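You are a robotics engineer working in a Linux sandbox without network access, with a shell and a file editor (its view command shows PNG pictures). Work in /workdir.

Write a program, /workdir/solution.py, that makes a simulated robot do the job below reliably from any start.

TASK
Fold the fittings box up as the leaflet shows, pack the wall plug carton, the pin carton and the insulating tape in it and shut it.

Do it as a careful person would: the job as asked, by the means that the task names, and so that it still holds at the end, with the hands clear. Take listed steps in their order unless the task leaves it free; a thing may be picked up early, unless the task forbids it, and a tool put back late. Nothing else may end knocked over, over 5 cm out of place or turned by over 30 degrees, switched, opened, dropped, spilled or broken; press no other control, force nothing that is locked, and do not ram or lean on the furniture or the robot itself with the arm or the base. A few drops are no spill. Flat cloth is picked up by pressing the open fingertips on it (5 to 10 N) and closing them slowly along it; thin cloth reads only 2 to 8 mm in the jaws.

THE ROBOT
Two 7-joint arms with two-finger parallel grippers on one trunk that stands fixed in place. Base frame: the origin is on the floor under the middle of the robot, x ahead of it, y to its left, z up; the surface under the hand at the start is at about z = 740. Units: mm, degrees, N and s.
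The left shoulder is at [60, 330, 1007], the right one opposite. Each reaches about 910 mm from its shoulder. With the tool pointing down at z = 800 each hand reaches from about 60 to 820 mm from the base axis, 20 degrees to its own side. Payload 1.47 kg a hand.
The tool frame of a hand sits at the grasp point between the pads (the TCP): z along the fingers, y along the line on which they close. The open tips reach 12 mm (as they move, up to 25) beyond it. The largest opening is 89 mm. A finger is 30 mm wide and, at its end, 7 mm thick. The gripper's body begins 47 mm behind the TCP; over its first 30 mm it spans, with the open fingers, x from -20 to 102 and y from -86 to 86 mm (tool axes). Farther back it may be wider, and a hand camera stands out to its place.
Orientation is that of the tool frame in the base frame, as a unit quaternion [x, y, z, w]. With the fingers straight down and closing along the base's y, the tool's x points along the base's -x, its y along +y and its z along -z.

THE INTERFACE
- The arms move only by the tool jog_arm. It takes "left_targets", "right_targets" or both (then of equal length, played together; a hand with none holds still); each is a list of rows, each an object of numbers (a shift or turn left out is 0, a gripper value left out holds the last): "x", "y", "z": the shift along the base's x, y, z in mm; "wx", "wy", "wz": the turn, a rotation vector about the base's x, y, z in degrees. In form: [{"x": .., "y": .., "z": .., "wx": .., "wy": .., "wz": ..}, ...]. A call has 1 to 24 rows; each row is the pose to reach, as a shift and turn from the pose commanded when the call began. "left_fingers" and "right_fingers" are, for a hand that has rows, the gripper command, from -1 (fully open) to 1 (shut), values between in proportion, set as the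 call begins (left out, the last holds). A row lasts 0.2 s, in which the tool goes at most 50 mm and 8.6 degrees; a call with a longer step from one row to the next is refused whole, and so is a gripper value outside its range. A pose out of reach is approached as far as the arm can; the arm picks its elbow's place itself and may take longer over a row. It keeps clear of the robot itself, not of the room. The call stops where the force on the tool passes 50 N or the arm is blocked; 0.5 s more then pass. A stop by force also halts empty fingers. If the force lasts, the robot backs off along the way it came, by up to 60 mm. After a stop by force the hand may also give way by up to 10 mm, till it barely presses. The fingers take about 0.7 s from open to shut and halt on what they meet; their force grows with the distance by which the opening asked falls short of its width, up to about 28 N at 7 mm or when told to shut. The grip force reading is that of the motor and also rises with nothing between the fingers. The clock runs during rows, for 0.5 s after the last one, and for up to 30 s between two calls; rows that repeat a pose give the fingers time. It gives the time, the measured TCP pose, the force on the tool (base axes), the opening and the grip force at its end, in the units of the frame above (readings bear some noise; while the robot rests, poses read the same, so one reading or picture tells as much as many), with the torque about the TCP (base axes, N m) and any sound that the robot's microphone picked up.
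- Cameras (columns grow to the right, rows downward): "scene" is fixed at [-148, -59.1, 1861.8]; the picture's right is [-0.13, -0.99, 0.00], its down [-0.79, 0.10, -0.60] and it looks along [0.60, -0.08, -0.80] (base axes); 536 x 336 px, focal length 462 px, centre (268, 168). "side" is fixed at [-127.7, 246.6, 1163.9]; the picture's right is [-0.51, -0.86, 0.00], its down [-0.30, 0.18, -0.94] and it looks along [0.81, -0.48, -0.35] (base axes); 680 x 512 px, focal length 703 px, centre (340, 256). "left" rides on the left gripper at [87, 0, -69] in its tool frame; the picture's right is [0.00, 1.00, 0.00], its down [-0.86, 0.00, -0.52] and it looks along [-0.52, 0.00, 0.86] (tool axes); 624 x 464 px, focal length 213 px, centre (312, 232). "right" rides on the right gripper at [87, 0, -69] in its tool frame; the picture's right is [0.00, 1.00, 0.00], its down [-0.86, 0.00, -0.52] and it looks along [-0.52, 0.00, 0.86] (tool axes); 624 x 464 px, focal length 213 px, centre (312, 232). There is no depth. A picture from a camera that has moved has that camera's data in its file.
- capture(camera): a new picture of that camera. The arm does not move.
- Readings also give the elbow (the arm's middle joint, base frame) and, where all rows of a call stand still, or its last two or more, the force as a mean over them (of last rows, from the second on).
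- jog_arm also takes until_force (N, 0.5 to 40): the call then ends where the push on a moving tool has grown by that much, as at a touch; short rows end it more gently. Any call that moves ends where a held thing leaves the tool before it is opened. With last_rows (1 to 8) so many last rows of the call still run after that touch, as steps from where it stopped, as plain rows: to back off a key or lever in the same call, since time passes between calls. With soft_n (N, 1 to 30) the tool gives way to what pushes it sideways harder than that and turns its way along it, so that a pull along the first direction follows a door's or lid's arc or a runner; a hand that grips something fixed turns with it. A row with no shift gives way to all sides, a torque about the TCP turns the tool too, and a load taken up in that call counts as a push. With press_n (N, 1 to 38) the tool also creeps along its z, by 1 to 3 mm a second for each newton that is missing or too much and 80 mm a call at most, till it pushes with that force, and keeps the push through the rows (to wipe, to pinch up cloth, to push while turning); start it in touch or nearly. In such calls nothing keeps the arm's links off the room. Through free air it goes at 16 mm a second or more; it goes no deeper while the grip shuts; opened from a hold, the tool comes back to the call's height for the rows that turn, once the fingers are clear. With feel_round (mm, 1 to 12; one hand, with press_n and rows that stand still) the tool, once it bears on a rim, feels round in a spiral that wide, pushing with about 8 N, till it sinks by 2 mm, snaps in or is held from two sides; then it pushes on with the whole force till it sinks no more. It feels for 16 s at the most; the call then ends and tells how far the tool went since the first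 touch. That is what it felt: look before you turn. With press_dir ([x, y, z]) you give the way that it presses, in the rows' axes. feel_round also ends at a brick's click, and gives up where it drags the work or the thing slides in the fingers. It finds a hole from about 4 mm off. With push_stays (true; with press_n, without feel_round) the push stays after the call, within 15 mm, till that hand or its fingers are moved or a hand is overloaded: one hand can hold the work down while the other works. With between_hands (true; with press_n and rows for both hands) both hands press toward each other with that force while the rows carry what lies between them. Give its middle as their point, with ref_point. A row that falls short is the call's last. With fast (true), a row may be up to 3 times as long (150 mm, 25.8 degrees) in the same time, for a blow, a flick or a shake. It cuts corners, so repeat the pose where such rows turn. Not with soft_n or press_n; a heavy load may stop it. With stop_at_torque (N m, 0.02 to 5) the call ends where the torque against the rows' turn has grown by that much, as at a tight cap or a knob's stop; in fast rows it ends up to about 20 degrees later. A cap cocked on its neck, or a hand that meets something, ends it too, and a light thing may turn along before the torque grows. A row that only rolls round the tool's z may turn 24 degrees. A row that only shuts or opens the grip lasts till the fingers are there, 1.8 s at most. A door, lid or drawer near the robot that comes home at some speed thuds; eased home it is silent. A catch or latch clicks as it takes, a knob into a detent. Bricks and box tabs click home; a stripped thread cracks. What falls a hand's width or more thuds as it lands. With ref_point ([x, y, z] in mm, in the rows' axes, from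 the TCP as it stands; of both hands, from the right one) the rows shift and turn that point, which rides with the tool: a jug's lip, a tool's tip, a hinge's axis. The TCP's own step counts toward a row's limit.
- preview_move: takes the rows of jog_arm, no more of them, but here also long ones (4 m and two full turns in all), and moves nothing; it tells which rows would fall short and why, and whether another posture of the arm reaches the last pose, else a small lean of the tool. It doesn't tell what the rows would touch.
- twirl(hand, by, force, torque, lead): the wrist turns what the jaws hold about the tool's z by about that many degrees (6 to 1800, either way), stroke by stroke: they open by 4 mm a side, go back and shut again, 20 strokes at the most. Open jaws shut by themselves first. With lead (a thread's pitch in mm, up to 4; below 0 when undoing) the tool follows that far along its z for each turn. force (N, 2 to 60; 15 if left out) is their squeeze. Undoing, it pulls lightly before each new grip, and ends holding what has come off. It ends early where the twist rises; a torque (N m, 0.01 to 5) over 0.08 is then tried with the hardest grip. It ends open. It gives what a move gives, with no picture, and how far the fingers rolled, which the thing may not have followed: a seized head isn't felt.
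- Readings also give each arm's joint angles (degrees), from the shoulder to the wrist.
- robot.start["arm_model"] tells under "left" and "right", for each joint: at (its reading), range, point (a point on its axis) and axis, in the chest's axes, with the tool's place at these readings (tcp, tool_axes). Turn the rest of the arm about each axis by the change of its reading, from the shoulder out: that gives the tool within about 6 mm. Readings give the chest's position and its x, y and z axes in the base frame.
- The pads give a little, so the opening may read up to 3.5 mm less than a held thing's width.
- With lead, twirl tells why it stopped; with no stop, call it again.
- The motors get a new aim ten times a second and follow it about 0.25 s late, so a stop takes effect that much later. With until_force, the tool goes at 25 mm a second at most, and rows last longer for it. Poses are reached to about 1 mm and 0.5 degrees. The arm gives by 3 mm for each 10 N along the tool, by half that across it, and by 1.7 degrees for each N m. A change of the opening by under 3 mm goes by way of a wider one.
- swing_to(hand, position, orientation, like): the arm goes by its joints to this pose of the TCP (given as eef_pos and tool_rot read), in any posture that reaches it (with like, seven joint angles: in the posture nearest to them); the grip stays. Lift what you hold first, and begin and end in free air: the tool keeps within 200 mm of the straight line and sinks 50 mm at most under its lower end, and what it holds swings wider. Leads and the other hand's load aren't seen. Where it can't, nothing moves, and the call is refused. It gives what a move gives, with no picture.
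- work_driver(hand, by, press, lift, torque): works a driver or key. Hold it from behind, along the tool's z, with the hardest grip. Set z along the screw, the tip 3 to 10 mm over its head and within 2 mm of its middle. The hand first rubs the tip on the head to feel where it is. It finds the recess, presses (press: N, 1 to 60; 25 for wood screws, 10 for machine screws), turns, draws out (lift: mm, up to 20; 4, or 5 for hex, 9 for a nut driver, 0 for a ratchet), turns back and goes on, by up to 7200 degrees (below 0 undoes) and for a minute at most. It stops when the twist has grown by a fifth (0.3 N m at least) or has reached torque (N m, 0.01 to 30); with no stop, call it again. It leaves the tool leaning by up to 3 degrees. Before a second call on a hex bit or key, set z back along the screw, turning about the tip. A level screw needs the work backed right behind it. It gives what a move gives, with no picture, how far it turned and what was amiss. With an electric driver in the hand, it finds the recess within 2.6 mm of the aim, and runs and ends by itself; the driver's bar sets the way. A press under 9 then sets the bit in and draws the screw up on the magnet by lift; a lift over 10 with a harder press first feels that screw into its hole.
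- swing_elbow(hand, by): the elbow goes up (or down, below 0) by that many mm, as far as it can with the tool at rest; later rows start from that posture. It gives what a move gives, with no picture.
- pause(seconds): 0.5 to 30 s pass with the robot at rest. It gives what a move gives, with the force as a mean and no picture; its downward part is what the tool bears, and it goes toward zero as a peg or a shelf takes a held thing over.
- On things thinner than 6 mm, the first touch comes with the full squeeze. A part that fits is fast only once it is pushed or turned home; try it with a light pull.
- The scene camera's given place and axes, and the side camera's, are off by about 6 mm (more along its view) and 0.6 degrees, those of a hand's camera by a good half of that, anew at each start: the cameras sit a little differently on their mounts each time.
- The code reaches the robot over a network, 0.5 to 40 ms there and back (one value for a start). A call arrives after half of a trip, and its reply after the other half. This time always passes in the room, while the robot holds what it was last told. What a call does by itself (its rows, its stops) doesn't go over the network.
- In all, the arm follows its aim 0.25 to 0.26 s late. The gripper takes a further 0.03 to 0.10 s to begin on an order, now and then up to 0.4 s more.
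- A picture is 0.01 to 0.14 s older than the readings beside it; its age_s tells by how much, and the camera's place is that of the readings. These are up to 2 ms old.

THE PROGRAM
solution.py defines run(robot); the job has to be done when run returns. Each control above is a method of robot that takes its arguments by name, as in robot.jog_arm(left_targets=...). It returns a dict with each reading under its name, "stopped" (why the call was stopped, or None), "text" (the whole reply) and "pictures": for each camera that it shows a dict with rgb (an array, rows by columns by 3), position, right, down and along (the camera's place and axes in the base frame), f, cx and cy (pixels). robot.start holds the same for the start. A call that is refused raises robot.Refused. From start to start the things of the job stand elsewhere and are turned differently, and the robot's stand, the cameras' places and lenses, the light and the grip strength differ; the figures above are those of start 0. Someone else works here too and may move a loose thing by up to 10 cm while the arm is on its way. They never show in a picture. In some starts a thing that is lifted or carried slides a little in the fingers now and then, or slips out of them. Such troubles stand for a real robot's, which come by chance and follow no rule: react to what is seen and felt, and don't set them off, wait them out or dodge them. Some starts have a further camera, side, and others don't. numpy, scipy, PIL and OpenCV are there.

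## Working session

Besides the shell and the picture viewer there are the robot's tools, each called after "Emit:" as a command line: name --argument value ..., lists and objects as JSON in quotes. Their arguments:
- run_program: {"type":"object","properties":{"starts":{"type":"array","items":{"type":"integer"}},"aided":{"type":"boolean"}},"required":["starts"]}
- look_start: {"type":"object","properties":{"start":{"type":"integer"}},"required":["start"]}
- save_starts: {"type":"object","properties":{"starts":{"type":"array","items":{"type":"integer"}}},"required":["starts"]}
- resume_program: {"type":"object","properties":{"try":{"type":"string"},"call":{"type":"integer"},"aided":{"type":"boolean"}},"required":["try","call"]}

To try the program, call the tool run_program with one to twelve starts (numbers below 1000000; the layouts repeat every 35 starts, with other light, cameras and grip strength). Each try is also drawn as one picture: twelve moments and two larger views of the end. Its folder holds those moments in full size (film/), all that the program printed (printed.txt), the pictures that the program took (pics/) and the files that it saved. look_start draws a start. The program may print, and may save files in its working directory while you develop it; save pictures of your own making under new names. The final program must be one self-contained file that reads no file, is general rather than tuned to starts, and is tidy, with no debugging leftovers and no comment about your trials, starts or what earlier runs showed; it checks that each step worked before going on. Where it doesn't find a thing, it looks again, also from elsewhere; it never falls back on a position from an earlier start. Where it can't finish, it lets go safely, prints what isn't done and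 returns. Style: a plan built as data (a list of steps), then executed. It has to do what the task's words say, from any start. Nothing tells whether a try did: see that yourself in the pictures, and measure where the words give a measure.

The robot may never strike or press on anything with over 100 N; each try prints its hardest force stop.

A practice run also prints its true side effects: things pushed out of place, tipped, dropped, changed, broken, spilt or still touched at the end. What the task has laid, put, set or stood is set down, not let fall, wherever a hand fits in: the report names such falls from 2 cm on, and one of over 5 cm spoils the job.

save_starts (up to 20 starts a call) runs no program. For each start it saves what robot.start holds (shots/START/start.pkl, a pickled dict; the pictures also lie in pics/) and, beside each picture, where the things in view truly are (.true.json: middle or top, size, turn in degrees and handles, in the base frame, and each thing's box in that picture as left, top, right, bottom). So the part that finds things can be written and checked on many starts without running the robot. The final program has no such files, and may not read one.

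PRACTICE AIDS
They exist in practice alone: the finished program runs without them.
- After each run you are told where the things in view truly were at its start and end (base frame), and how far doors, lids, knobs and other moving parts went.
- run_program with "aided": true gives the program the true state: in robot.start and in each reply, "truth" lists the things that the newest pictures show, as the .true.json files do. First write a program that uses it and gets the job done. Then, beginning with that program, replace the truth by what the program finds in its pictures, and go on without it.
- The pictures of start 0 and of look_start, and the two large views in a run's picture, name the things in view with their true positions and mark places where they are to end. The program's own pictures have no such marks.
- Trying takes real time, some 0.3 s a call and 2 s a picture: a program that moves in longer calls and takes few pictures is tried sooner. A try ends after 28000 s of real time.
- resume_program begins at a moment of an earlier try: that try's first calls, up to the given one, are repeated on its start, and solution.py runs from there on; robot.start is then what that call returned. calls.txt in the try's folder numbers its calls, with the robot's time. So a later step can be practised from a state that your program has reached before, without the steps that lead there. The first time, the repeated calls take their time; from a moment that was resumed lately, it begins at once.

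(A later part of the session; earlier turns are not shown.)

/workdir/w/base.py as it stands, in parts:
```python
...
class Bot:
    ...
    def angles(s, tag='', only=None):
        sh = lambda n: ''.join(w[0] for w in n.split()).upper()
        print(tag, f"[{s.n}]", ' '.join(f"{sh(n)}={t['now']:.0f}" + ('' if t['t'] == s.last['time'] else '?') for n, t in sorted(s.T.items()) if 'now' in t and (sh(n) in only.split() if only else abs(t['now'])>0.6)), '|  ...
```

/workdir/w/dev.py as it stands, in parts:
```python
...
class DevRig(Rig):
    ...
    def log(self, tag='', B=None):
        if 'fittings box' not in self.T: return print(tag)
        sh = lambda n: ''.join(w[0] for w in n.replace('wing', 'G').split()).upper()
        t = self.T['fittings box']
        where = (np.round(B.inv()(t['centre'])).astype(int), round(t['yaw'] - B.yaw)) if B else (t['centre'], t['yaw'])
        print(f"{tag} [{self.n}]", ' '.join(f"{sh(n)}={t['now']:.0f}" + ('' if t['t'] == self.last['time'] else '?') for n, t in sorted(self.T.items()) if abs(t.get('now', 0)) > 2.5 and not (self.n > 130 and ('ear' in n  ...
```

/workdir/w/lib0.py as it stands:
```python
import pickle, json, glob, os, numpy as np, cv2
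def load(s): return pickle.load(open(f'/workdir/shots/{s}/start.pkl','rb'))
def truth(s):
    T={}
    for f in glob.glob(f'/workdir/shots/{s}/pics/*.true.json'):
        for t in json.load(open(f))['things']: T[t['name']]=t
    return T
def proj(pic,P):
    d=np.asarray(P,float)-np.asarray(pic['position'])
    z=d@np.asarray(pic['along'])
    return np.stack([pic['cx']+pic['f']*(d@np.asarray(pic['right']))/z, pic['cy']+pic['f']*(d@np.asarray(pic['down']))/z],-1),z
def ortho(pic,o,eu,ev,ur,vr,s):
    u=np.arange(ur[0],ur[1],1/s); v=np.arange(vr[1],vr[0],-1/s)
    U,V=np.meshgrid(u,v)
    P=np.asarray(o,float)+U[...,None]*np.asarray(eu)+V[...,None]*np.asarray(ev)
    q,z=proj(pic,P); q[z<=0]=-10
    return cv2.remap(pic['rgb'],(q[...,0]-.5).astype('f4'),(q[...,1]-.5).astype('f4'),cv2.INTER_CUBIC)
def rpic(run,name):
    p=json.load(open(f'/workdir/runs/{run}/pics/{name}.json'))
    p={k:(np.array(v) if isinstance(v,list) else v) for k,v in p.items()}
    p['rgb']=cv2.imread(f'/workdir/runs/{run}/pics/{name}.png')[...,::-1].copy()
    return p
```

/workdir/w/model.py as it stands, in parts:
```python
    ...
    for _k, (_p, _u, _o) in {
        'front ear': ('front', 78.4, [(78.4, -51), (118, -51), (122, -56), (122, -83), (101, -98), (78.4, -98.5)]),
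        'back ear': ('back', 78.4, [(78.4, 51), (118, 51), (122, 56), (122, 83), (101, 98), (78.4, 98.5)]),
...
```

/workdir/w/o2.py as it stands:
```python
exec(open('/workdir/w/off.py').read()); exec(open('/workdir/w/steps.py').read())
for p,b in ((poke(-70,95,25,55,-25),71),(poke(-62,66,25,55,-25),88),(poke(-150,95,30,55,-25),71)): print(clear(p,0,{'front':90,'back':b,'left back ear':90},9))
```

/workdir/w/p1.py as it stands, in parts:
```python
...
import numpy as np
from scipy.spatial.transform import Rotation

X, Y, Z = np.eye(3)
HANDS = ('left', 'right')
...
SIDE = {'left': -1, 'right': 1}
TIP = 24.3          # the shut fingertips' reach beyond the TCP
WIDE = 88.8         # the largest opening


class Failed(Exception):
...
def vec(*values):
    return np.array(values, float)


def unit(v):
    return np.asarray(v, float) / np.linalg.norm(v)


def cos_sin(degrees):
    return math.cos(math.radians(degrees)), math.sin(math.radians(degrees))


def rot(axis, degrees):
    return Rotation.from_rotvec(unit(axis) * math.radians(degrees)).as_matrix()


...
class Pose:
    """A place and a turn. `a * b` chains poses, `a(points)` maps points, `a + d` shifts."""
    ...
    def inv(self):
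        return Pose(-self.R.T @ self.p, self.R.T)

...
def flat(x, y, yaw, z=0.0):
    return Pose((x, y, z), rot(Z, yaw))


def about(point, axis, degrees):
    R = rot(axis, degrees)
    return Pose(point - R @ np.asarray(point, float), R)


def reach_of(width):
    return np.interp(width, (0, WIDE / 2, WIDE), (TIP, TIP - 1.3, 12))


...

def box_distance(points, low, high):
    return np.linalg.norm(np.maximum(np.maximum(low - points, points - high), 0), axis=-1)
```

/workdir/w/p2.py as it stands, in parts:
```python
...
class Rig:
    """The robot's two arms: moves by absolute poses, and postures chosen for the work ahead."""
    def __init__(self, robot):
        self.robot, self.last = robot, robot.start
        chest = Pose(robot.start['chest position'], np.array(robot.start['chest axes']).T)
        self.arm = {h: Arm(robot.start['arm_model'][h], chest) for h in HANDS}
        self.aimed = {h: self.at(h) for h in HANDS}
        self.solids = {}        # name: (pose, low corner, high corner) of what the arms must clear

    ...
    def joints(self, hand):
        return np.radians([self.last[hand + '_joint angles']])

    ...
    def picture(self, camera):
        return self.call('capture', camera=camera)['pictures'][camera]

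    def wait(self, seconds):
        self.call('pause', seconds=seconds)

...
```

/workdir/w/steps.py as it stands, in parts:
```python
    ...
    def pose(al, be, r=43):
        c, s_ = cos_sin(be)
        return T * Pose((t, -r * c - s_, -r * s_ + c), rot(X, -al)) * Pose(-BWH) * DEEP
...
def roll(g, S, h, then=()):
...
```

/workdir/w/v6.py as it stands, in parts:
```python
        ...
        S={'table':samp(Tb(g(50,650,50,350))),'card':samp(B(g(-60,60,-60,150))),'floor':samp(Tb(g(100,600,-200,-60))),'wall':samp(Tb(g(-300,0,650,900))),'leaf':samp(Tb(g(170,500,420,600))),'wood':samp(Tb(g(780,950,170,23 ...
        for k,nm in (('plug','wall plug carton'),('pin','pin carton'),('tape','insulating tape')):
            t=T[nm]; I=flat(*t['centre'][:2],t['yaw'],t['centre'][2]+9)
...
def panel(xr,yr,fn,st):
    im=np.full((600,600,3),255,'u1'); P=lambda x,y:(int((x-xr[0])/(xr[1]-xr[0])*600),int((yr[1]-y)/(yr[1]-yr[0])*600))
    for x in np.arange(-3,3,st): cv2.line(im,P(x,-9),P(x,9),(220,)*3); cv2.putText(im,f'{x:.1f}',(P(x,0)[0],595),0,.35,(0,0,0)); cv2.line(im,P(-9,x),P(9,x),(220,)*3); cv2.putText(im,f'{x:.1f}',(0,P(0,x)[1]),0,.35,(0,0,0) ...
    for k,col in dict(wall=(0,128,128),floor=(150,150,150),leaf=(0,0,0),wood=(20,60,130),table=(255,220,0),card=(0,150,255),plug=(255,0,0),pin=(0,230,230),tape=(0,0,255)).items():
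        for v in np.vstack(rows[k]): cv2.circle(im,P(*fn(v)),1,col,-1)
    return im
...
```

View /workdir/w/a.png

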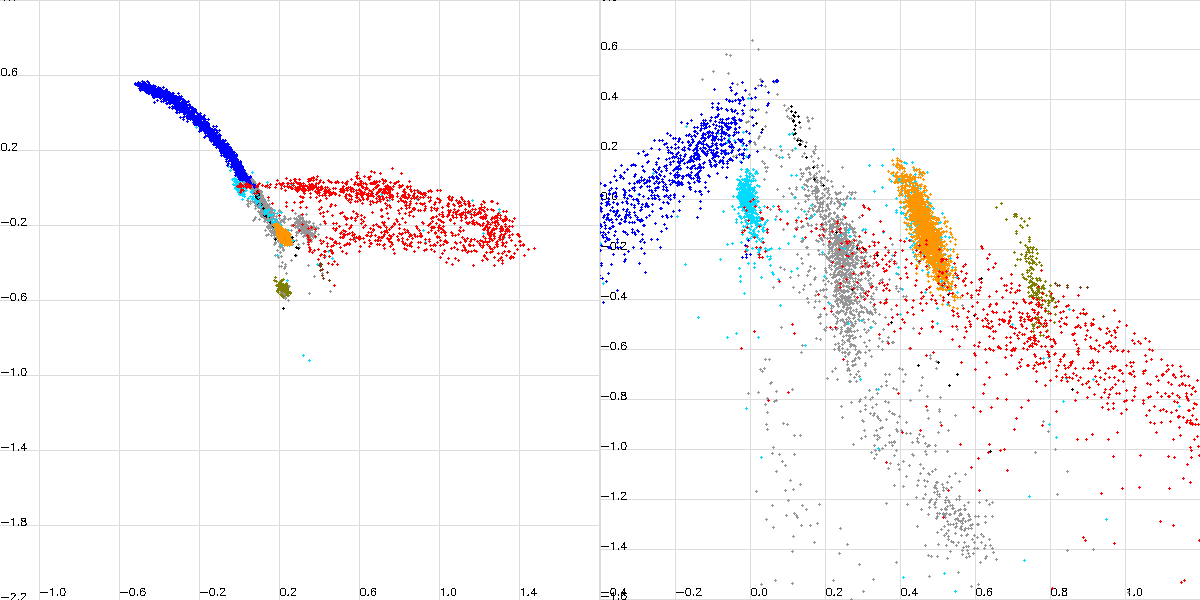

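```bash
cd /workdir/w; python3 - <<'E'
s=open('p1.py').read()
s=s.replace("from scipy.spatial.transform import Rotation\n","from scipy.optimize import least_squares\nfrom scipy.spatial.transform import Rotation\n")
s=s.replace("    return Rotation.from_rotvec(unit(axis) * math.radians(degrees)).as_matrix()","    return cv2.Rodrigues(unit(axis) * math.radians(degrees))[0]")
s=s.replace("WIDE = 88.8         # the largest opening\n","WIDE = 88.8         # the largest opening\nTOP = 740.0         # the table top's height\n")
s=s.replace('''def box_distance(''','''def wrapped(degrees):
    return (degrees + 180) % 360 - 180


def grid(*axes):
    return np.stack(np.meshgrid(*axes, indexing='ij'), -1)


def box_distance(''')
open('p1.py','w').write(s)
s=open('p2.py').read()
s=s.replace('''    def wait(self''','''    def bulk(self):
        """Balls (middle and radius) round all of both arms, fingers included."""
        balls = []
        for hand, arm in self.arm.items():
            width = self.width(hand)
            y, z = width / 2, reach_of(width)
            knuckle, bend = vec(0, y + 9, z - 46), vec(0, *(np.interp(width, (0, WIDE), r) for r in ((48, 82), (-36, -68))))
            finger = [(x, y + 5, z - back, 11) for x in (-8, 8) for back in (7, 20, 33)]
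            finger += [(x, *(knuckle + (bend - knuckle) * t)[1:], 13) for x in (-7, 7) for t in (0, 0.25, 0.5, 0.75, 1)]
            finger = np.vstack([finger, finger * vec(1, -1, 1, 1)])
            balls += [np.c_[arm.balls(self.joints(hand))[0], arm.RADII + 6][:-1], np.c_[self.at(hand)(finger[:, :3]), finger[:, 3]]]
        return np.vstack(balls)

    def wait(self''')
open('p2.py','w').write(s)
E
cat > p3.py <<'E'


# ---------------------------------------------------------------- the box and the things

def mirrored(half):
    return half + [(-u, v) for u, v in half[::-1]]


def blank_panels():
    """Each panel's parent, a point of its crease, the crease's direction and the outline.

    The box's axes are u along its length (to its right), v toward the lid and z up.
    """
    panels = {
        'floor': (None, None, None, mirrored([(80.9, -48.6), (80.9, 48.3)])),
        'front': ('floor', (0, -48.6), -X, mirrored([(78.4, -48.6), (78.4, -100), (10, -100), (7, -93), (1, -90)])),
        'back': ('floor', (0, 48.3), X, mirrored([(78.4, 48.3), (78.4, 100.5)])),
        'lid': ('back', (0, 100.5), X, mirrored([(72.5, 100.5), (72.5, 194.9)])),
        'tuck': ('lid', (0, 194.9), X, mirrored([(68, 194.9), (67.5, 222), (65, 231.5), (58.5, 238.5), (49, 241)])),
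    }
    for side, sign in SIDE.items():
        for name, parent, outline in (
                ('front ear', 'front', [(78.4, -51), (118, -51), (122, -56), (122, -83), (101, -98), (78.4, -98.5)]),
                ('back ear', 'back', [(78.4, 51), (118, 51), (122, 56), (122, 83), (101, 98), (78.4, 98.5)]),
                ('outer', 'floor', [(80.9, -49), (132.8, -49), (132.8, 49), (80.9, 49)]),
                ('ridge', side + ' outer', [(132.8, -46.5), (137.7, -46.5), (137.7, 46.5), (132.8, 46.5)]),
                ('inner', side + ' ridge', [(137.7, -46.5), (187, -43.5), (187, 43.5), (137.7, 46.5)]),
                ('wing', 'lid', [(72.5, 103), (85, 107), (97, 116), (108, 129), (116, 145), (116, 177), (72.5, 193)])):
            panels[f'{side} {name}'] = (parent, (sign * outline[0][0], 0), -sign * Y, [(sign * u, v) for u, v in outline])
    return panels


def rim_of(outline):
    """Points all round an outline, and the outward direction at each."""
    corners = np.c_[outline, np.ones(len(outline))]
    rim = []
    for a, b in zip(corners, np.roll(corners, -1, 0)):
        out, count = unit(np.cross(b - a, Z)), math.ceil(np.linalg.norm(b - a) / 6)
        rim += [(a + (b - a) * (k + 0.5) / count, out * np.sign(out @ (a - corners.mean(0)))) for k in range(count)]
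    return np.array(rim).transpose(1, 0, 2)


PANELS = blank_panels()
RIMS = {name: rim_of(panel[3]) for name, panel in PANELS.items()}
CREASES = list(PANELS)[1:]


class Box:
    """Where the box stands, and the angle of each crease."""

    def __init__(self, pose, folds=None):
        self.pose, self.folds = pose, dict.fromkeys(CREASES, 0.0) | (folds or {})

    def rims(self):
        """Each panel's rim points and outward directions, in the box's axes."""
        poses = {}
        for name, (parent, point, axis, _) in PANELS.items():
            poses[name] = poses[parent] * about(vec(*point, 1), axis, self.folds[name]) if parent else Pose()
        return [(poses[name](points), out @ poses[name].R.T) for name, (points, out) in RIMS.items()]


def shifted(pose, x, y, yaw):
    return flat(pose.p[0] + x, pose.p[1] + y, pose.yaw + yaw, pose.p[2])


class Thing:
    """Something to pack: a carton, or a roll if it is as long as it is wide."""

    def __init__(self, size, colour, slot):
        self.size, self.colour, self.slot = size, colour, vec(*slot)
        self.round = size[0] == size[1]
        outline = [cos_sin(a) for a in range(0, 360, 15)] if self.round else itertools.product((-1, 1), repeat=2)
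        self.corners = np.array([(x / 2, y / 2, z) for x, y in outline for z in (0, 1)]) * size
        self.radius = np.linalg.norm(self.corners[0, :2])


THINGS = {
    'wall plug carton': Thing((70, 44, 18), lambda red, blue: (blue - red > 0.28) & (blue > 0.15), (-29, 0, 2)),
    'pin carton': Thing((60, 36, 17), lambda red, blue: (blue < -0.68) & (red < -0.42 * blue), (31, 0, 2)),
    'insulating tape': Thing((52, 52, 17), lambda red, blue: (red > 0.3) & (red + 1.6 * blue > 0.2), (-22, 0, 20)),
}


# ---------------------------------------------------------------- seeing

def sample(image, pixels):
    """An image's values at some pixels; nan outside it."""
    flat_pixels = pixels.reshape(-1, pixels.shape[-2], 2).astype(np.float32)
    values = cv2.remap(image.astype(np.float32), flat_pixels, None, cv2.INTER_LINEAR, borderValue=math.nan)
    return values.reshape(pixels.shape[:-1])


def steepest(profiles, spacing):
    """Where each profile falls most, from its middle, and by how much; near falls count for more."""
    fall = profiles[:, :-4] - profiles[:, 4:]
    at = (np.arange(fall.shape[1]) - (fall.shape[1] - 1) / 2) * spacing
    best = np.nan_to_num(fall * (1 - 0.4 * np.abs(at) / at[-1])).argmax(1)
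    near = np.abs(at - at[best, None]) <= 3 * spacing
    height = np.nan_to_num(fall[np.arange(len(fall)), best])
    weight = np.clip(np.nan_to_num(fall) - 0.5 * height[:, None], 0, None) * near + 1e-9
    return weight @ at / weight.sum(1), np.where(np.isnan(np.where(near, fall, 0)).any(1), 0, height)


class View:
    """A hand camera's picture as colours relative to the table's; nan where an arm is in the way."""

    def __init__(self, hand, picture, bulk, offsets, tints):
        self.hand, self.offsets, self.f = hand, offsets, picture['f']
        self.mount = Pose(picture['position'], np.column_stack([picture[k] for k in ('right', 'down', 'along')]))
        self.centre = vec(picture['cx'], picture['cy']) - 0.5
        light = np.log(cv2.GaussianBlur(np.ascontiguousarray(picture['rgb']), (0, 0), 0.8).astype(np.float32) + 4)
        colours = np.dstack([light[..., 0] - light[..., 1], light[..., 2] - light[..., 1], light[..., 1]])
        hidden = self.covered(bulk, *colours.shape[:2])
        if hand not in tints:
            tints[hand] = self.table_tint(colours[~hidden][::7])
        colours[hidden] = np.nan
        self.red, self.blue, self.light = (colours - tints[hand]).transpose(2, 0, 1)
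        self.warmth = self.red - self.blue + 0.15 * np.clip(self.light, -0.8, 0.3)
        self.bare = np.where(hidden, np.nan, (np.abs(self.warmth) < 0.085) & (self.light > -0.8))
        plain = np.clip((0.3 - np.abs(self.red + self.blue)) / 0.1, 0, 1) * np.clip((self.light + 1.6) / 0.4, 0, 1)
        self.card = np.clip(self.warmth / 0.45, 0, 1) * plain
        self.evidence = np.nan_to_num(np.where(self.warmth > 0.33, plain, -1.0 * (self.warmth > -0.2)))[::2, ::2]

    def covered(self, bulk, height, width):
        pixels = grid(np.arange(1.5, height, 4), np.arange(1.5, width, 4))[..., ::-1]
        rays = np.dstack([(pixels - self.centre) / self.f, np.ones(pixels.shape[:2])])
        middles = self.mount.inv()(bulk[:, :3])
        clear = np.sum(middles ** 2, 1) - bulk[:, 3] ** 2
        hit = (rays / np.linalg.norm(rays, axis=2, keepdims=True) @ middles[clear > 0].T > np.sqrt(clear[clear > 0])).any(2)
        hit |= rays[..., 1] > 0.68
        return cv2.resize(hit.astype(np.uint8), (width, height), interpolation=cv2.INTER_NEAREST) > 0

    @staticmethod
    def table_tint(colours):
        """The table is the least red of the large, lit surfaces."""
        lit = colours[(colours[:, 2] > np.median(colours[:, 2]) - 0.5) & (colours[:, 1] - colours[:, 0] < 0.6)]
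        tint = np.median(lit[lit[:, 0] < np.percentile(lit[:, 0], 10)], 0)
        for _ in range(4):
            tint = np.median(lit[np.linalg.norm(lit[:, :2] - tint[:2], axis=1) < 0.07], 0)
        return tint

    def camera(self):
        offset = self.offsets[self.hand]
        return self.mount * Pose(offset[:3], cv2.Rodrigues(np.radians(offset[3:]))[0])

    def project(self, points):
        """Pixels and depths; what lies behind the camera lands outside the picture."""
        local = self.camera().inv()(points)
        depth = local[..., 2:]
        return np.where(depth > 12, self.centre + self.f * local[..., :2] / np.maximum(depth, 12), -9999), depth[..., 0]

    def at_height(self, pixel, z):
        camera = self.camera()
        ray = camera.R @ np.r_[(pixel - self.centre) / self.f, 1]
        return camera.p + ray * (z - camera.p[2]) / min(ray[2], -1e-3)

    def silhouette(self, pose, rims, scale=1.0):
        mask = np.zeros([math.ceil(n * scale) for n in self.card.shape], np.uint8)
        pixels, depth = self.project(pose(np.vstack([points for points, _ in rims])))
        cuts = np.cumsum([len(points) for points, _ in rims])[:-1]
        for outline, ahead in zip(np.split(np.int32(pixels * scale * 8), cuts), np.split(depth > 12, cuts)):
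            if ahead.sum() > 2:
                cv2.fillPoly(mask, [outline[ahead]], 1, shift=3)
        return mask

    def support(self, pose, rims):
        """How much card, less how much else, shows where the box would be."""
        return float(self.evidence[self.silhouette(pose, rims, 0.5) > 0].sum())

    def edges(self, box, reach):
        """For the rim points on the box's outline: their numbers, normals, the edges seen and how surely."""
        rims = box.rims()
        points, out = (np.vstack(part) for part in zip(*rims))
        pixels, depth = self.project(box.pose(points))
        along = self.project(box.pose(points + np.vstack([np.roll(p, -1, 0) - np.roll(p, 1, 0) for p, _ in rims]) / 50))[0] - pixels
        normals = along[:, ::-1] * (1, -1) / (np.linalg.norm(along, axis=1, keepdims=True) + 1e-9)
        outward = np.sum(normals * (self.project(box.pose(points + out))[0] - pixels), 1, keepdims=True)
        normals *= np.sign(outward)
        across = sample(self.silhouette(box.pose, rims), pixels[:, None] + normals[:, None] * vec(-2.5, 2.5, 5)[:, None])
        index = np.flatnonzero((across[:, 0] > 0.5) & (across[:, 1:].sum(1) < 0.5) & (np.abs(outward[:, 0]) * depth > 0.15 * self.f))
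        index = index[~np.isnan(sample(self.card, pixels[None])[0, index])]
        if len(index) == 0:
            return index, normals[index], pixels[index], depth[index]
        profiles = sample(self.card, pixels[index, None] + normals[index, None] * np.arange(-reach - 2, reach + 2.1, 0.75)[:, None])
        shift, fall = steepest(profiles, 0.75)
        sureness = np.clip((fall - 0.2) / 0.3, 0, 1) / np.hypot(0.6, 0.8 * self.f / depth[index])
        return index, normals[index], pixels[index] + normals[index] * shift[:, None], sureness

    def thing(self, thing, z, where):
        """The pose of a thing whose foot is at height z, and how well it is seen; `where` vets places."""
        mask = cv2.morphologyEx(np.uint8(thing.colour(self.red, self.blue) & (self.light > -1.7)), cv2.MORPH_CLOSE, np.ones((5, 5)))
        blind = cv2.dilate(np.uint8(np.isnan(self.light)), np.ones((5, 5)), borderValue=1)
        ways = np.array([cos_sin(a) for a in range(0, 360, 10)]).T
        found = []
        for contour in cv2.findContours(mask, cv2.RETR_EXTERNAL, cv2.CHAIN_APPROX_NONE)[0]:
            hull = cv2.convexHull(contour)[:, 0]
            middle = self.at_height(hull.mean(0), z + thing.size[2] / 2)
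            scale = self.project(middle)[1] / self.f
            if cv2.contourArea(hull) * scale ** 2 < 0.2 * thing.size[0] * thing.size[1] or not where(middle):
                continue
            extremes = hull[(hull @ ways).argmax(0)]
            free = blind[extremes[:, 1], extremes[:, 0]] == 0
            if free.mean() < 0.6:
                continue

            def misfit(x):
                corners = self.project(flat(*x, z)(thing.corners))[0]
                return ((corners @ ways).max(0) - (hull @ ways).max(0))[free] * scale

            fit = min((least_squares(misfit, [*middle[:2], yaw], loss='soft_l1', max_nfev=15) for yaw in (10, 55, 100, 145)),
                      key=lambda fit: fit.cost)
            error = np.abs(fit.fun).mean()
            if error < 2 + scale:
                found.append((error + 2 * scale + 8 * (1 - free.mean()), flat(*fit.x, z)))
        return min(found, key=lambda pair: pair[0], default=(math.inf, None))


class Eyes:
    """Finds the box, the things and the table in the hand cameras' pictures."""

    def __init__(self, rig):
        self.rig, self.tints = rig, {}
        self.offsets = {hand: np.zeros(6) for hand in HANDS}    # each camera's true place on its mount

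    def view(self, hand, picture=None):
        return View(hand, picture or self.rig.picture(hand), self.rig.bulk(), self.offsets, self.tints)

    def fit(self, views, box, spread, calibrate=False):
        """Fits the box's outline to the edges seen. Returns the box and the share of its outline found."""
        hands = sorted({view.hand for view in views}) if calibrate else []
        prior = np.r_[0, 0, 0, list(box.folds.values()), np.zeros(6 * len(hands))]
        slack = np.r_[20, 20, 8, [spread.get(name, spread['others']) for name in CREASES], [3, 3, 5, 0.4, 0.4, 0.4] * len(hands)]

        def model(x):
            self.offsets.update(zip(hands, x[3 + len(CREASES):].reshape(-1, 6)))
            return Box(shifted(box.pose, *x[:3]), dict(zip(CREASES, x[3:])))

        def misses(x):
            guess = model(x)
            points = guess.pose(np.vstack([points for points, _ in guess.rims()]))
            return np.concatenate([np.sum((view.project(points[index])[0] - seen) * normals, 1) * sureness
                                   for view, (index, normals, seen, sureness) in zip(views, edges)])

        x = prior.astype(float)
        for reach in (12, 12, 9, 6, 4.5, 3, 3):
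            edges = [view.edges(model(x), reach) for view in views]
            miss = misses(x)
            J = np.column_stack([(misses(x + step) - miss) / 0.01 for step in 0.01 * np.eye(len(x))])
            change = np.zeros(len(x))
            for _ in range(6):
                weight = 0.25 / (1 + ((miss + J @ change) * 3 / reach) ** 2)
                change = -np.linalg.solve(J.T * weight @ J + np.diag(slack ** -2), J.T * weight @ miss + (x - prior) / slack ** 2)
            x = x + change
        good = (np.abs(misses(x)) < 1.5) & (np.concatenate([e[3] for e in edges]) > 0)
        return model(x), good.sum() / max(len(good), 40)

    @staticmethod
    def search(views, box, span, turns):
        """The pose near the box's own in which it would cover most of the card that is seen."""
        rims = box.rims()

        def support(pose):
            return sum(view.support(pose, rims) for view in views)

        shifts = np.arange(-span, span + 1, 30)
        starts = sorted((shifted(box.pose, *move) for move in itertools.product(shifts, shifts, turns)), key=support)[-4:]
        for step in (20, 20, 12, 12, 7, 4):
            moves = list(itertools.product((0, -step, step), (0, -step, step), (0, -step / 2, step / 2)))
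            starts = [max((shifted(pose, *move) for move in moves), key=support) for pose in starts]
        return Box(max(starts, key=support), box.folds)

    @staticmethod
    def crease(views, box, name, angles):
        """Which of some angles of a crease suits the pictures best; the first wins a tie."""
        supports = [sum(view.support(box.pose, Box(box.pose, box.folds | {name: angle}).rims()) for view in views) for angle in angles]
        return angles[int(np.argmax(supports - 25 * (np.arange(len(angles)) > 0)))]

    @staticmethod
    def from_above(views, points, layer):
        """The mean over the views of one of their layers, at points of the table's plane."""
        values = []
        for view in views:
            pixels, depth = view.project(points)
            values.append(np.where(depth < 900, sample(layer(view), pixels), np.nan))
        return np.nansum(values, 0) / np.maximum(np.isfinite(values).sum(0), 1)

    def blank(self, views):
        """The flat blank, wherever it lies in the pictures, or None."""
        points = grid(np.arange(200, 1000, 8.0), np.arange(-700, 700, 8.0), [TOP])[:, :, 0]
        card = self.from_above(views, points, lambda view: np.where(np.isnan(view.card), np.nan, view.card > 0.8))
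        middle = points[np.unravel_index(cv2.blur(card, (25, 25)).argmax(), card.shape)]
        guess = self.search(views, Box(flat(*middle[:2], 0, TOP)), 60, range(0, 360, 20))
        box, found = self.fit(views, guess, {'others': 0.5})
        return box if found > 0.3 else None

    def table(self, views, blank):
        """A frame on the table's edge that the blank faces, at its left end: t along it, d away from it."""
        points = blank(grid(np.arange(-800, 800, 5.0), np.arange(-500, 700, 5.0), [0])[:, :, 0])
        bare = cv2.morphologyEx(np.uint8(self.from_above(views, points, lambda view: view.bare) > 0.45), cv2.MORPH_OPEN, np.ones((5, 5)))
        points = points[bare > 0]

        def sharpest_rise(frame, axis):
            counts, at = np.histogram(frame.inv()(points)[:, axis], np.arange(-800, 30, 5.0))
            rise = np.convolve(counts, [1] * 4 + [-1] * 4, 'valid')
            return rise.max(), at[rise.argmax() + 4]

        frame = max((shifted(blank, 0, 0, turn) for turn in range(-50, 51)), key=lambda frame: sharpest_rise(frame, 1)[0] + sharpest_rise(frame, 0)[0])
        frame = frame * flat(sharpest_rise(frame, 0)[1], sharpest_rise(frame, 1)[1], 0)
        over = [view for view in views if frame.inv()(view.mount.p)[1] > 0] or views
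        t = np.arange(30, 800, 8.0)
        for reach in (20, 10):
            points = frame(grid(t, np.arange(-reach, reach + 0.1, 1.5), [0])[:, :, 0])
            marks = []
            for view in over:
                pixels, depth = view.project(points)
                d, fall = steepest(sample(np.clip(view.warmth, 0, 0.2), pixels), 1.5)
                marks.append(np.c_[t, d, fall * 3000 / np.maximum(depth[:, 0], 250) * (fall > 0.04) * (depth[:, 0] < 600)])
            along, d, weight = np.vstack(marks).T
            offset, slope = least_squares(lambda x: (x[0] + x[1] * along / 1000 - d) * weight, [0, 0], loss='cauchy').x
            frame = frame * flat(0, offset, math.degrees(slope / 1000))
        return frame

    def stand(self, views, table):
        """Where the leaflet's foot begins: t of its left end and d of its front."""
        points = grid(np.arange(0, 700, 5.0), np.arange(150, 600, 5.0), [0])[:, :, 0]
        white = self.from_above(views, table(points), lambda view: np.where(
            np.isnan(view.light), np.nan, (np.abs(view.warmth - 0.2) < 0.11) & (view.light > -0.25)))
        white = cv2.morphologyEx(np.uint8(white > 0.55), cv2.MORPH_OPEN, np.ones((5, 2)))
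        rows = np.flatnonzero(white.sum(0) > 20)
        if len(rows) == 0:
            return None
        return points[np.flatnonzero(white[:, rows[0]:rows[0] + 5].sum(1) > 1)[0], rows[0], :2]

    @staticmethod
    def thing(views, thing, z, where):
        return min((view.thing(thing, z, where) for view in views), key=lambda pair: pair[0])[1]
E
cat > t1.py <<'E'
import sys,time,pickle
for _f in ('p1','p2','p3'): exec(open(f'/workdir/w/{_f}.py').read())
from lib0 import load,truth
np.set_printoptions(precision=1,suppress=True,linewidth=200)
class R:
    def __init__(s,n): s.start=load(n)
def draw(view,rgb,box,things=(),table=None):
    im=rgb.copy(); im[np.isnan(view.card)]//=2; im[np.isnan(view.card),0]+=60
    if box:
        cv2.drawContours(im,cv2.findContours(view.silhouette(box.pose,box.rims()),cv2.RETR_LIST,1)[0],-1,(0,255,0))
    for th,p in things:
        if p: cv2.polylines(im,[cv2.convexHull(np.int32(view.project(p(th.corners))[0]))],True,(255,0,255))
    if table:
        for a in table: 
            q,z=view.project(a); cv2.polylines(im,[np.int32(q[z>50])],False,(255,255,0))
    return im
if __name__=='__main__':
  ims=[]
  for n in map(int,sys.argv[1:]):
    r=R(n); g=Rig(r); e=Eyes(g); t0=time.time(); V=[e.view(h,r.start['pictures'][h]) for h in HANDS]
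    b=e.blank(V); T=truth(n); t=T['fittings box']; t1=time.time()
    if b is None: print(n,'no blank'); continue
    Tb=e.table(V,b.pose); L=e.stand(V,Tb); out=[]; th=[]
    for k,x in THINGS.items():
        p=e.thing(V,x,TOP,lambda p:box_distance(Tb.inv()(p)[:2],vec(0,0),vec(900,580))<20); th.append((x,p))
        out.append('----' if p is None else f"{np.linalg.norm((p.p-T[k]['centre'])[:2]):.0f}/{0 if x.round else (p.yaw-T[k]['yaw']+90)%180-90:.0f}")
    print(n,(b.pose.p-t['centre'])[:2],round(wrapped(b.pose.yaw-t['yaw']),1),round(e.fit(V,b,{'others':.5})[1],2),'T',Tb.p[:2],round(Tb.yaw,1),'L',L,*out,f'{t1-t0:.1f} {time.time()-t1:.1f}s',flush=True)
    ln=lambda a,b_: Tb(np.linspace(a,b_,30))
    ims.append(np.hstack([draw(v,r.start['pictures'][v.hand]['rgb'],b,th,[ln((0,0,0),(900,0,0)),ln((0,0,0),(0,580,0))]+([ln((*L,0),(L[0]+420,L[1],0))] if L is not None else [])) for v in V]))
  cv2.imwrite('a.png',np.vstack(ims[:2])[...,::-1])
E
python3 t1.py 29 20 5 13
```

```text
29 [0.5 4. ] 0.3 0.75 T [249.4  16.7] -44.9 L [125. 400.] 7/-1 14/-4 6/0 0.7 0.2s
20 [ 0.7 -0.9] -0.2 0.89 T [479.  229.5] -90.5 L [130. 405.] 4/3 ---- 3/0 0.6 0.2s
5 [-4.7  0.7] -0.3 0.68 T [259.2  16.5] -45.1 L [155. 380.] 5/-0 ---- 6/0 0.6 0.2s
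13 [-0.3  1.8] -0.4 0.42 T [264.9 144. ] 0.2 L [135. 375.] 9/4 ---- 11/0 0.6 0.2s
```

View /workdir/w/a.png

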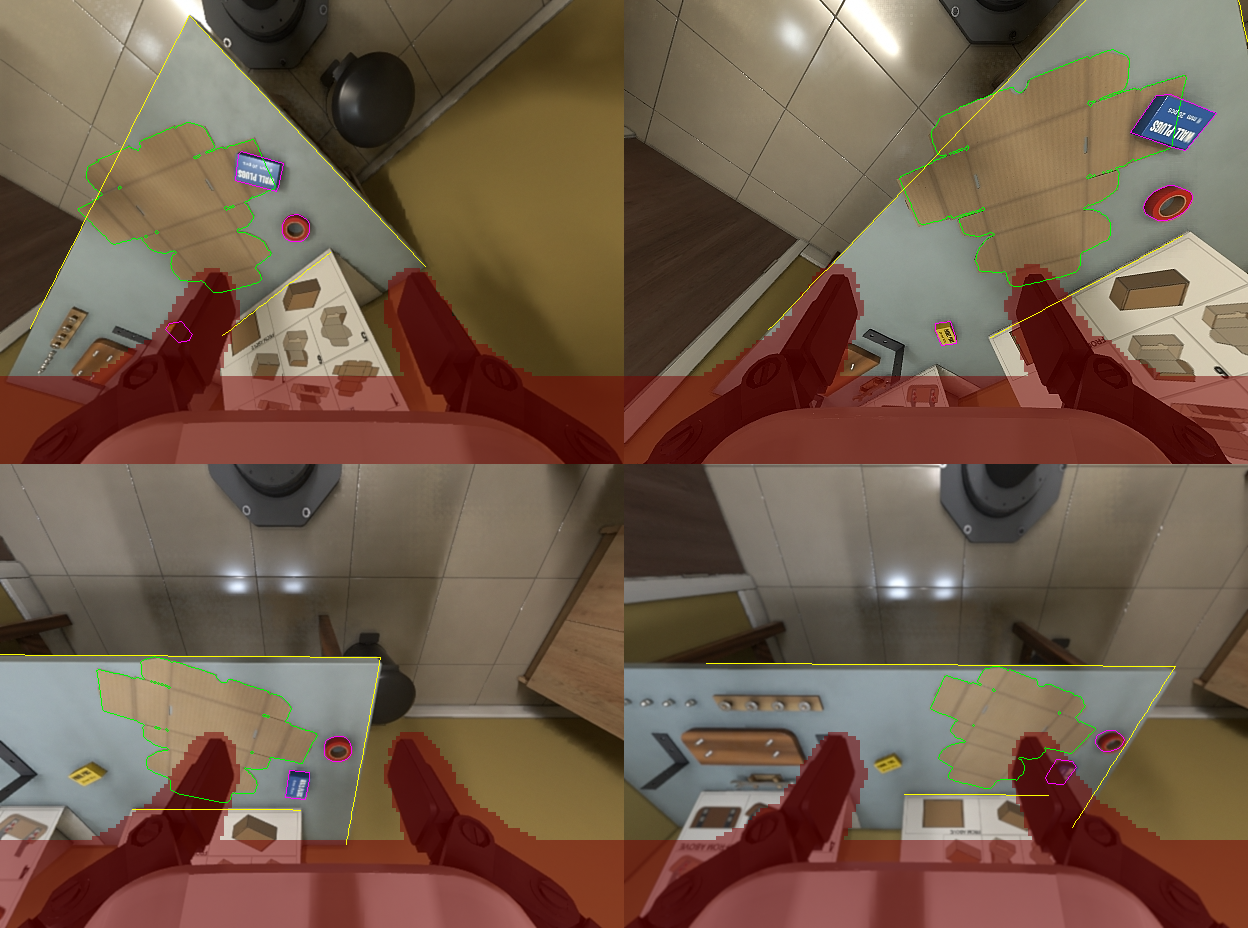

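```bash
cd /workdir/w; cp a.png b.png; python3 t1.py $(seq 0 34)
```

```text
0 [-5.4  3.6] 0.1 0.55 T [206.2 -17.3] -44.9 L [155. 395.] 6/0 8/-15 6/0 0.6 0.2s
1 [ 5.2 -1.1] -0.9 0.54 T [290.7 -14.1] -45.9 L [170. 380.] 4/2 ---- 9/0 0.6 0.2s
2 [0.5 2.3] -0.0 0.56 T [477.4 344.3] -90.2 L [125. 400.] 2/-6 ---- 20/0 0.6 0.2s
3 [-2.5  0.3] -0.5 0.63 T [481.4 429.4] -90.6 L [130. 395.] 3/-6 ---- 2/0 0.6 0.2s
4 [ 0.2 -4.6] -0.0 0.57 T [245.    9.8] -45.2 L [330. 410.] 7/5 ---- 5/0 0.6 0.2s
5 [-4.7  0.7] -0.3 0.68 T [259.2  16.5] -45.1 L [155. 380.] 5/-0 ---- 6/0 0.6 0.2s
6 [ 0.6 -1.9] -0.0 0.79 T [278.  -22.2] -44.9 L [540. 415.] 4/2 ---- 1/0 0.6 0.2s
7 [  57.9 -593.4] -54.1 0.31 T [805.9  -3.7] -139.3 L [425. 150.] ---- 1/13 ---- 0.5 0.1s
8 [3.  2.4] -0.2 0.61 T [248.3   8.7] -45.2 L [135. 405.] 5/0 14/-9 4/0 0.6 0.2s
9 [1.6 2.9] 0.5 0.67 T [258.5  16.1] -45.1 L [135. 395.] 1/-0 2/16 5/0 0.6 0.2s
10 [3.2 4.1] -0.2 0.9 T [291.2 -19.4] -44.9 L [165. 390.] 7/-1 ---- 6/0 0.6 0.2s
11 [ 0.1 -1.4] 0.1 0.9 T [249.7 -55.8] -45.6 L [140. 400.] 2/2 ---- 1/0 0.6 0.2s
12 [4.1 0.5] -0.1 0.54 T [212.4 -22.7] -45.0 L [125. 400.] 2/1 ---- 3/0 0.6 0.2s
13 [-0.3  1.8] -0.4 0.42 T [264.9 144. ] 0.2 L [135. 375.] 9/4 ---- 11/0 0.6 0.2s
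14 [ 4.9 -2.2] 0.1 0.57 T [209.8 -20. ] -45.2 L [130. 395.] 4/1 20/-13 6/0 0.6 0.2s
15 [-6.1 -0.4] -0.0 0.75 T [207.3 -23.2] -45.3 L [120. 395.] 4/1 3/-1 6/0 0.6 0.2s
16 [-4.4 -4.1] -0.2 0.59 T [244.4  14.4] -45.8 L [150. 400.] 6/-1 ---- 8/0 0.6 0.2s
17 [-5.8 -2.7] 0.2 0.54 T [278.8  47.9] -45.2 L [145. 395.] 4/-0 ---- 7/0 0.6 0.2s
18 [-5.  -2.8] 0.3 0.6 T [240.    4.2] -44.7 L [155. 390.] 1/-1 6/-15 6/0 0.6 0.2s
19 [-0.4  1.2] 0.4 0.67 T [254.6 -60.8] -44.8 L [170. 385.] 2/-1 ---- 4/0 0.6 0.2s
20 [ 0.7 -0.9] -0.2 0.89 T [479.  229.5] -90.5 L [130. 405.] 4/3 ---- 3/0 0.6 0.2s
21 [0.7 1.8] -0.2 0.46 T [479.1 336.1] -90.3 L [155. 415.] 13/-2 ---- 11/0 0.6 0.2s
22 [-0.7 -0.6] -0.1 0.83 T [256.2  11.5] -45.2 L [140. 380.] 2/-0 ---- 2/0 0.6 0.2s
23 [ 7.5 -3.8] 0.7 0.5 T [241.7   9. ] -45.2 L [150. 410.] 9/-3 16/5 0/0 0.6 0.2s
24 [ 3.3 -0.6] 0.6 0.6 T [222.1 -28.3] -44.7 L [135. 395.] 5/2 8/7 4/0 0.6 0.2s
25 [ 5.6 -1.5] 0.4 0.54 T [251.8 -51.9] -45.2 L [130. 400.] 5/-1 ---- 7/0 0.6 0.2s
26 [1.5 3.6] 0.1 0.81 T [290.7 -88.2] -45.0 L [140. 385.] 7/-3 3/19 6/0 0.6 0.2s
27 [-2.3 -4.8] -0.1 0.92 T [247.1   8.2] -45.2 L [155. 385.] 3/-1 ---- 3/0 0.6 0.2s
28 [-6.2  2.6] 1.2 0.6 T [236.5  16.1] -45.2 L [165. 405.] 12/-1 ---- 11/0 0.6 0.2s
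29 [0.5 4. ] 0.3 0.75 T [249.4  16.7] -44.9 L [125. 400.] 7/-1 14/-4 6/0 0.6 0.2s
30 [ 4.7 -3.5] 0.5 0.62 T [260.2 -56. ] -44.8 L [110. 380.] 6/0 ---- 5/0 0.6 0.2s
31 [-2.6 -1. ] 0.3 0.82 T [282.7  51.1] -45.4 L [160. 390.] 6/-1 6/16 1/0 0.6 0.2s
32 [ 2.8 -1.5] 0.1 0.91 T [254.7  13.8] -45.3 L [125. 385.] 6/-2 ---- 4/0 0.6 0.2s
33 [-1.8  4.6] 0.0 0.6 T [249.9 -50.4] -45.3 L [140. 395.] 13/1 ---- 12/0 0.6 0.2s
34 [-3.  -0.1] -0.4 0.59 T [211.8 -16.8] -45.2 L [140. 405.] 3/0 ---- 9/0 0.6 0.2s
```

```bash
cd /workdir/w; cat > t2.py <<'E'
exec(open('t1.py').read().split("if __name__")[0])
for n in range(0,35,2):
    r=R(n); g=Rig(r); e=Eyes(g); t=truth(n)['pin carton']; I=flat(*t['centre'][:2],t['yaw'],757)
    for h in HANDS:
        v=e.view(h,r.start['pictures'][h]); q,z=v.project(I(grid(np.linspace(-27,27,9),np.linspace(-15,15,7),[0])[:,:,0]))
        a,b,l=[sample(x,q).ravel() for x in (v.red,v.blue,v.light)]
        if np.isfinite(a).all(): print(n,h,round(z.mean()),np.percentile(b,[10,50,90]).round(2).tolist(),round(np.median(a/-b),2),round(np.median(l),2))
r=R(7); g=Rig(r); e=Eyes(g); V=[e.view(h,r.start['pictures'][h]) for h in HANDS]
cv2.imwrite('a.png',cv2.resize(np.vstack([np.hstack([r.start['pictures'][v.hand]['rgb'][...,::-1],np.dstack([np.nan_to_num(v.card)*255]*3).astype('u1')]) for v in V]),None,fx=.7,fy=.7))
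E
python3 t2.py
```

```text
0 right 488 [-1.2, -0.95, -0.77] 0.18 0.11
2 left 576 [-1.04, -0.79, -0.13] 0.22 0.08
2 right 476 [-1.57, -1.25, -1.14] 0.16 0.04
4 right 550 [-1.18, -1.13, -0.72] 0.13 0.01
6 right 480 [-1.16, -0.89, -0.32] 0.11 0.07
8 left 428 [-1.46, -1.09, -0.11] 0.18 0.02
8 right 538 [-1.47, -1.2, -0.94] 0.17 0.05
10 right 596 [-1.39, -1.01, -0.56] 0.19 0.07
14 right 598 [-1.23, -1.0, -0.84] 0.2 -0.04
16 right 573 [-0.99, -0.84, -0.54] 0.13 0.2
18 left 428 [-1.42, -1.16, -0.8] 0.17 0.04
18 right 565 [-1.28, -0.91, -0.16] 0.17 0.15
20 left 445 [-0.89, -0.77, -0.32] 0.26 0.06
20 right 530 [-1.46, -1.16, -0.53] 0.19 0.05
22 right 570 [-1.35, -1.13, -0.44] 0.16 0.07
24 left 488 [-1.48, -1.18, -0.26] 0.16 0.06
24 right 524 [-1.4, -1.15, -0.43] 0.16 0.11
26 right 499 [-1.2, -1.01, -0.49] 0.16 0.15
28 left 474 [-1.22, -0.98, -0.14] 0.14 0.11
28 right 453 [-1.42, -1.02, -0.1] 0.16 0.15
30 right 576 [-1.32, -1.08, -0.73] 0.19 0.08
32 right 510 [-1.42, -1.12, -0.53] 0.18 0.07
34 right 448 [-1.3, -1.03, -0.48] 0.2 0.14
```

View /workdir/w/a.png

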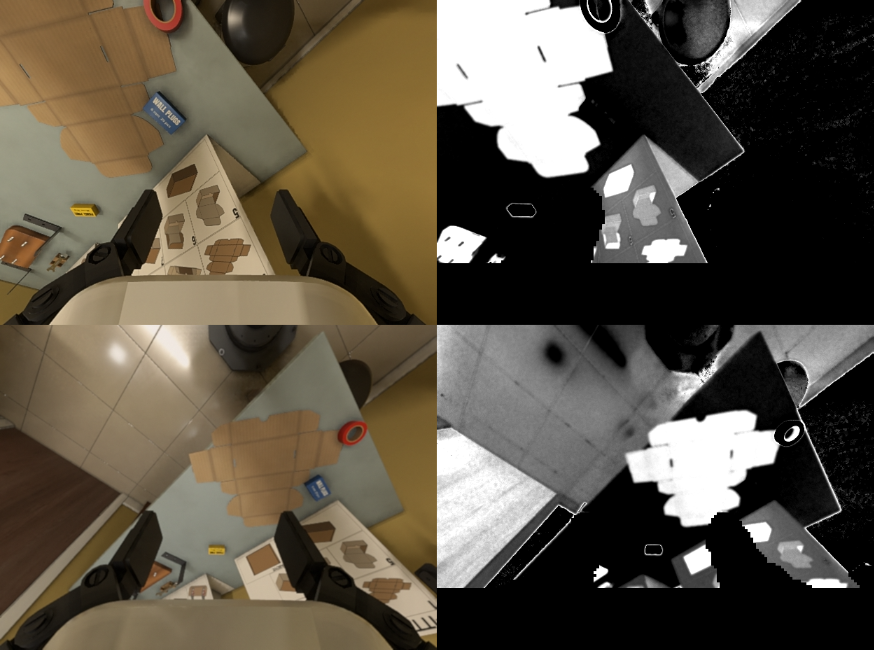

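```bash
cd /workdir/w; python3 - <<'E'
s=open('p3.py').read()
s=s.replace("(blue < -0.68) & (red < -0.42 * blue)","blue + 1.6 * red < -0.32")
s=s.replace("""        card = self.from_above(views, points, lambda view: np.where(np.isnan(view.card), np.nan, view.card > 0.8))
        middle = points[np.unravel_index(cv2.blur(card, (25, 25)).argmax(), card.shape)]
""","""        card = self.from_above(views, points, lambda view: 0 * view.card + (view.card > 0.8) * (view.light > -0.7))
        bare = self.from_above(views, points, lambda view: view.bare)
        middle = points[np.unravel_index((cv2.blur(card, (25, 25)) * (cv2.blur(bare, (61, 61)) > 0.1)).argmax(), card.shape)]
""")
s=s.replace("return box if found > 0.3 else None","return box if found > 0.35 else None")
open('p3.py','w').write(s)
E
python3 t1.py $(seq 0 34) | cut -d'L' -f2 | awk '{printf "%s | ", $0; if (NR%3==0) print ""}'; python3 t1.py 7 4
```

```text
 [155. 395.] 6/0 8/-9 6/0 0.7 0.2s |  [170. 380.] 4/2 3/-9 9/0 0.7 0.2s |  [125. 400.] 2/-6 15/5 20/0 0.6 0.2s | 
 [130. 395.] 3/-6 8/2 2/0 0.7 0.2s |  [330. 410.] 7/5 ---- 5/0 0.7 0.2s |  [155. 380.] 5/-0 2/-5 6/0 0.6 0.2s | 
 [540. 415.] 4/2 1/11 1/0 0.7 0.2s |  [145. 395.] 4/3 0/12 5/0 0.7 0.2s |  [135. 405.] 5/0 14/-8 4/0 0.7 0.2s | 
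 [135. 395.] 1/-0 2/14 5/0 0.7 0.2s |  [165. 390.] 7/-1 ---- 6/0 0.7 0.2s |  [140. 400.] 2/2 ---- 1/0 0.7 0.2s | 
 [125. 400.] 2/1 ---- 3/0 0.7 0.2s |  [135. 375.] 9/4 8/19 11/0 0.7 0.2s |  [130. 395.] 4/1 17/-11 6/0 0.7 0.2s | 
 [120. 395.] 4/1 4/-1 6/0 0.7 0.2s |  [150. 400.] 6/-1 ---- 8/0 0.7 0.2s |  [145. 395.] 4/-0 8/1 7/0 0.7 0.2s | 
 [155. 390.] 1/-1 6/-14 6/0 0.7 0.3s |  [170. 385.] 2/-1 ---- 4/0 0.7 0.2s |  [130. 405.] 4/3 ---- 3/0 0.7 0.2s | 
 [155. 415.] 13/-2 5/-4 11/0 0.7 0.3s |  [140. 380.] 2/-0 ---- 2/0 0.7 0.2s |  [150. 410.] 9/-3 15/4 0/0 0.8 0.2s | 
 [135. 395.] 5/2 9/5 4/0 0.7 0.2s |  [130. 400.] 5/-1 18/-1 7/0 0.7 0.3s |  [140. 385.] 7/-3 3/13 6/0 0.7 0.2s | 
 [155. 385.] 3/-1 8/-9 3/0 0.8 0.2s |  [165. 405.] 12/-1 6/-13 11/0 0.7 0.3s |  [125. 400.] 7/-1 13/-2 6/0 0.8 0.2s | 
 [110. 380.] 6/0 10/-14 5/0 0.7 0.2s |  [160. 390.] 6/-1 6/8 1/0 0.7 0.2s |  [125. 385.] 6/-2 ---- 4/0 0.7 0.2s | 
 [140. 395.] 13/1 9/-3 12/0 0.7 0.2s |  [140. 405.] 3/0 2/2 9/0 0.7 0.2s | 7 [-6.1 -0.9] 0.1 0.65 T [243.1  17. ] -45.9 L [145. 395.] 4/3 0/12 5/0 0.7 0.2s
4 [ 0.2 -4.6] -0.0 0.57 T [245.    9.8] -45.2 L [330. 410.] 7/5 ---- 5/0 0.7 0.3s
```

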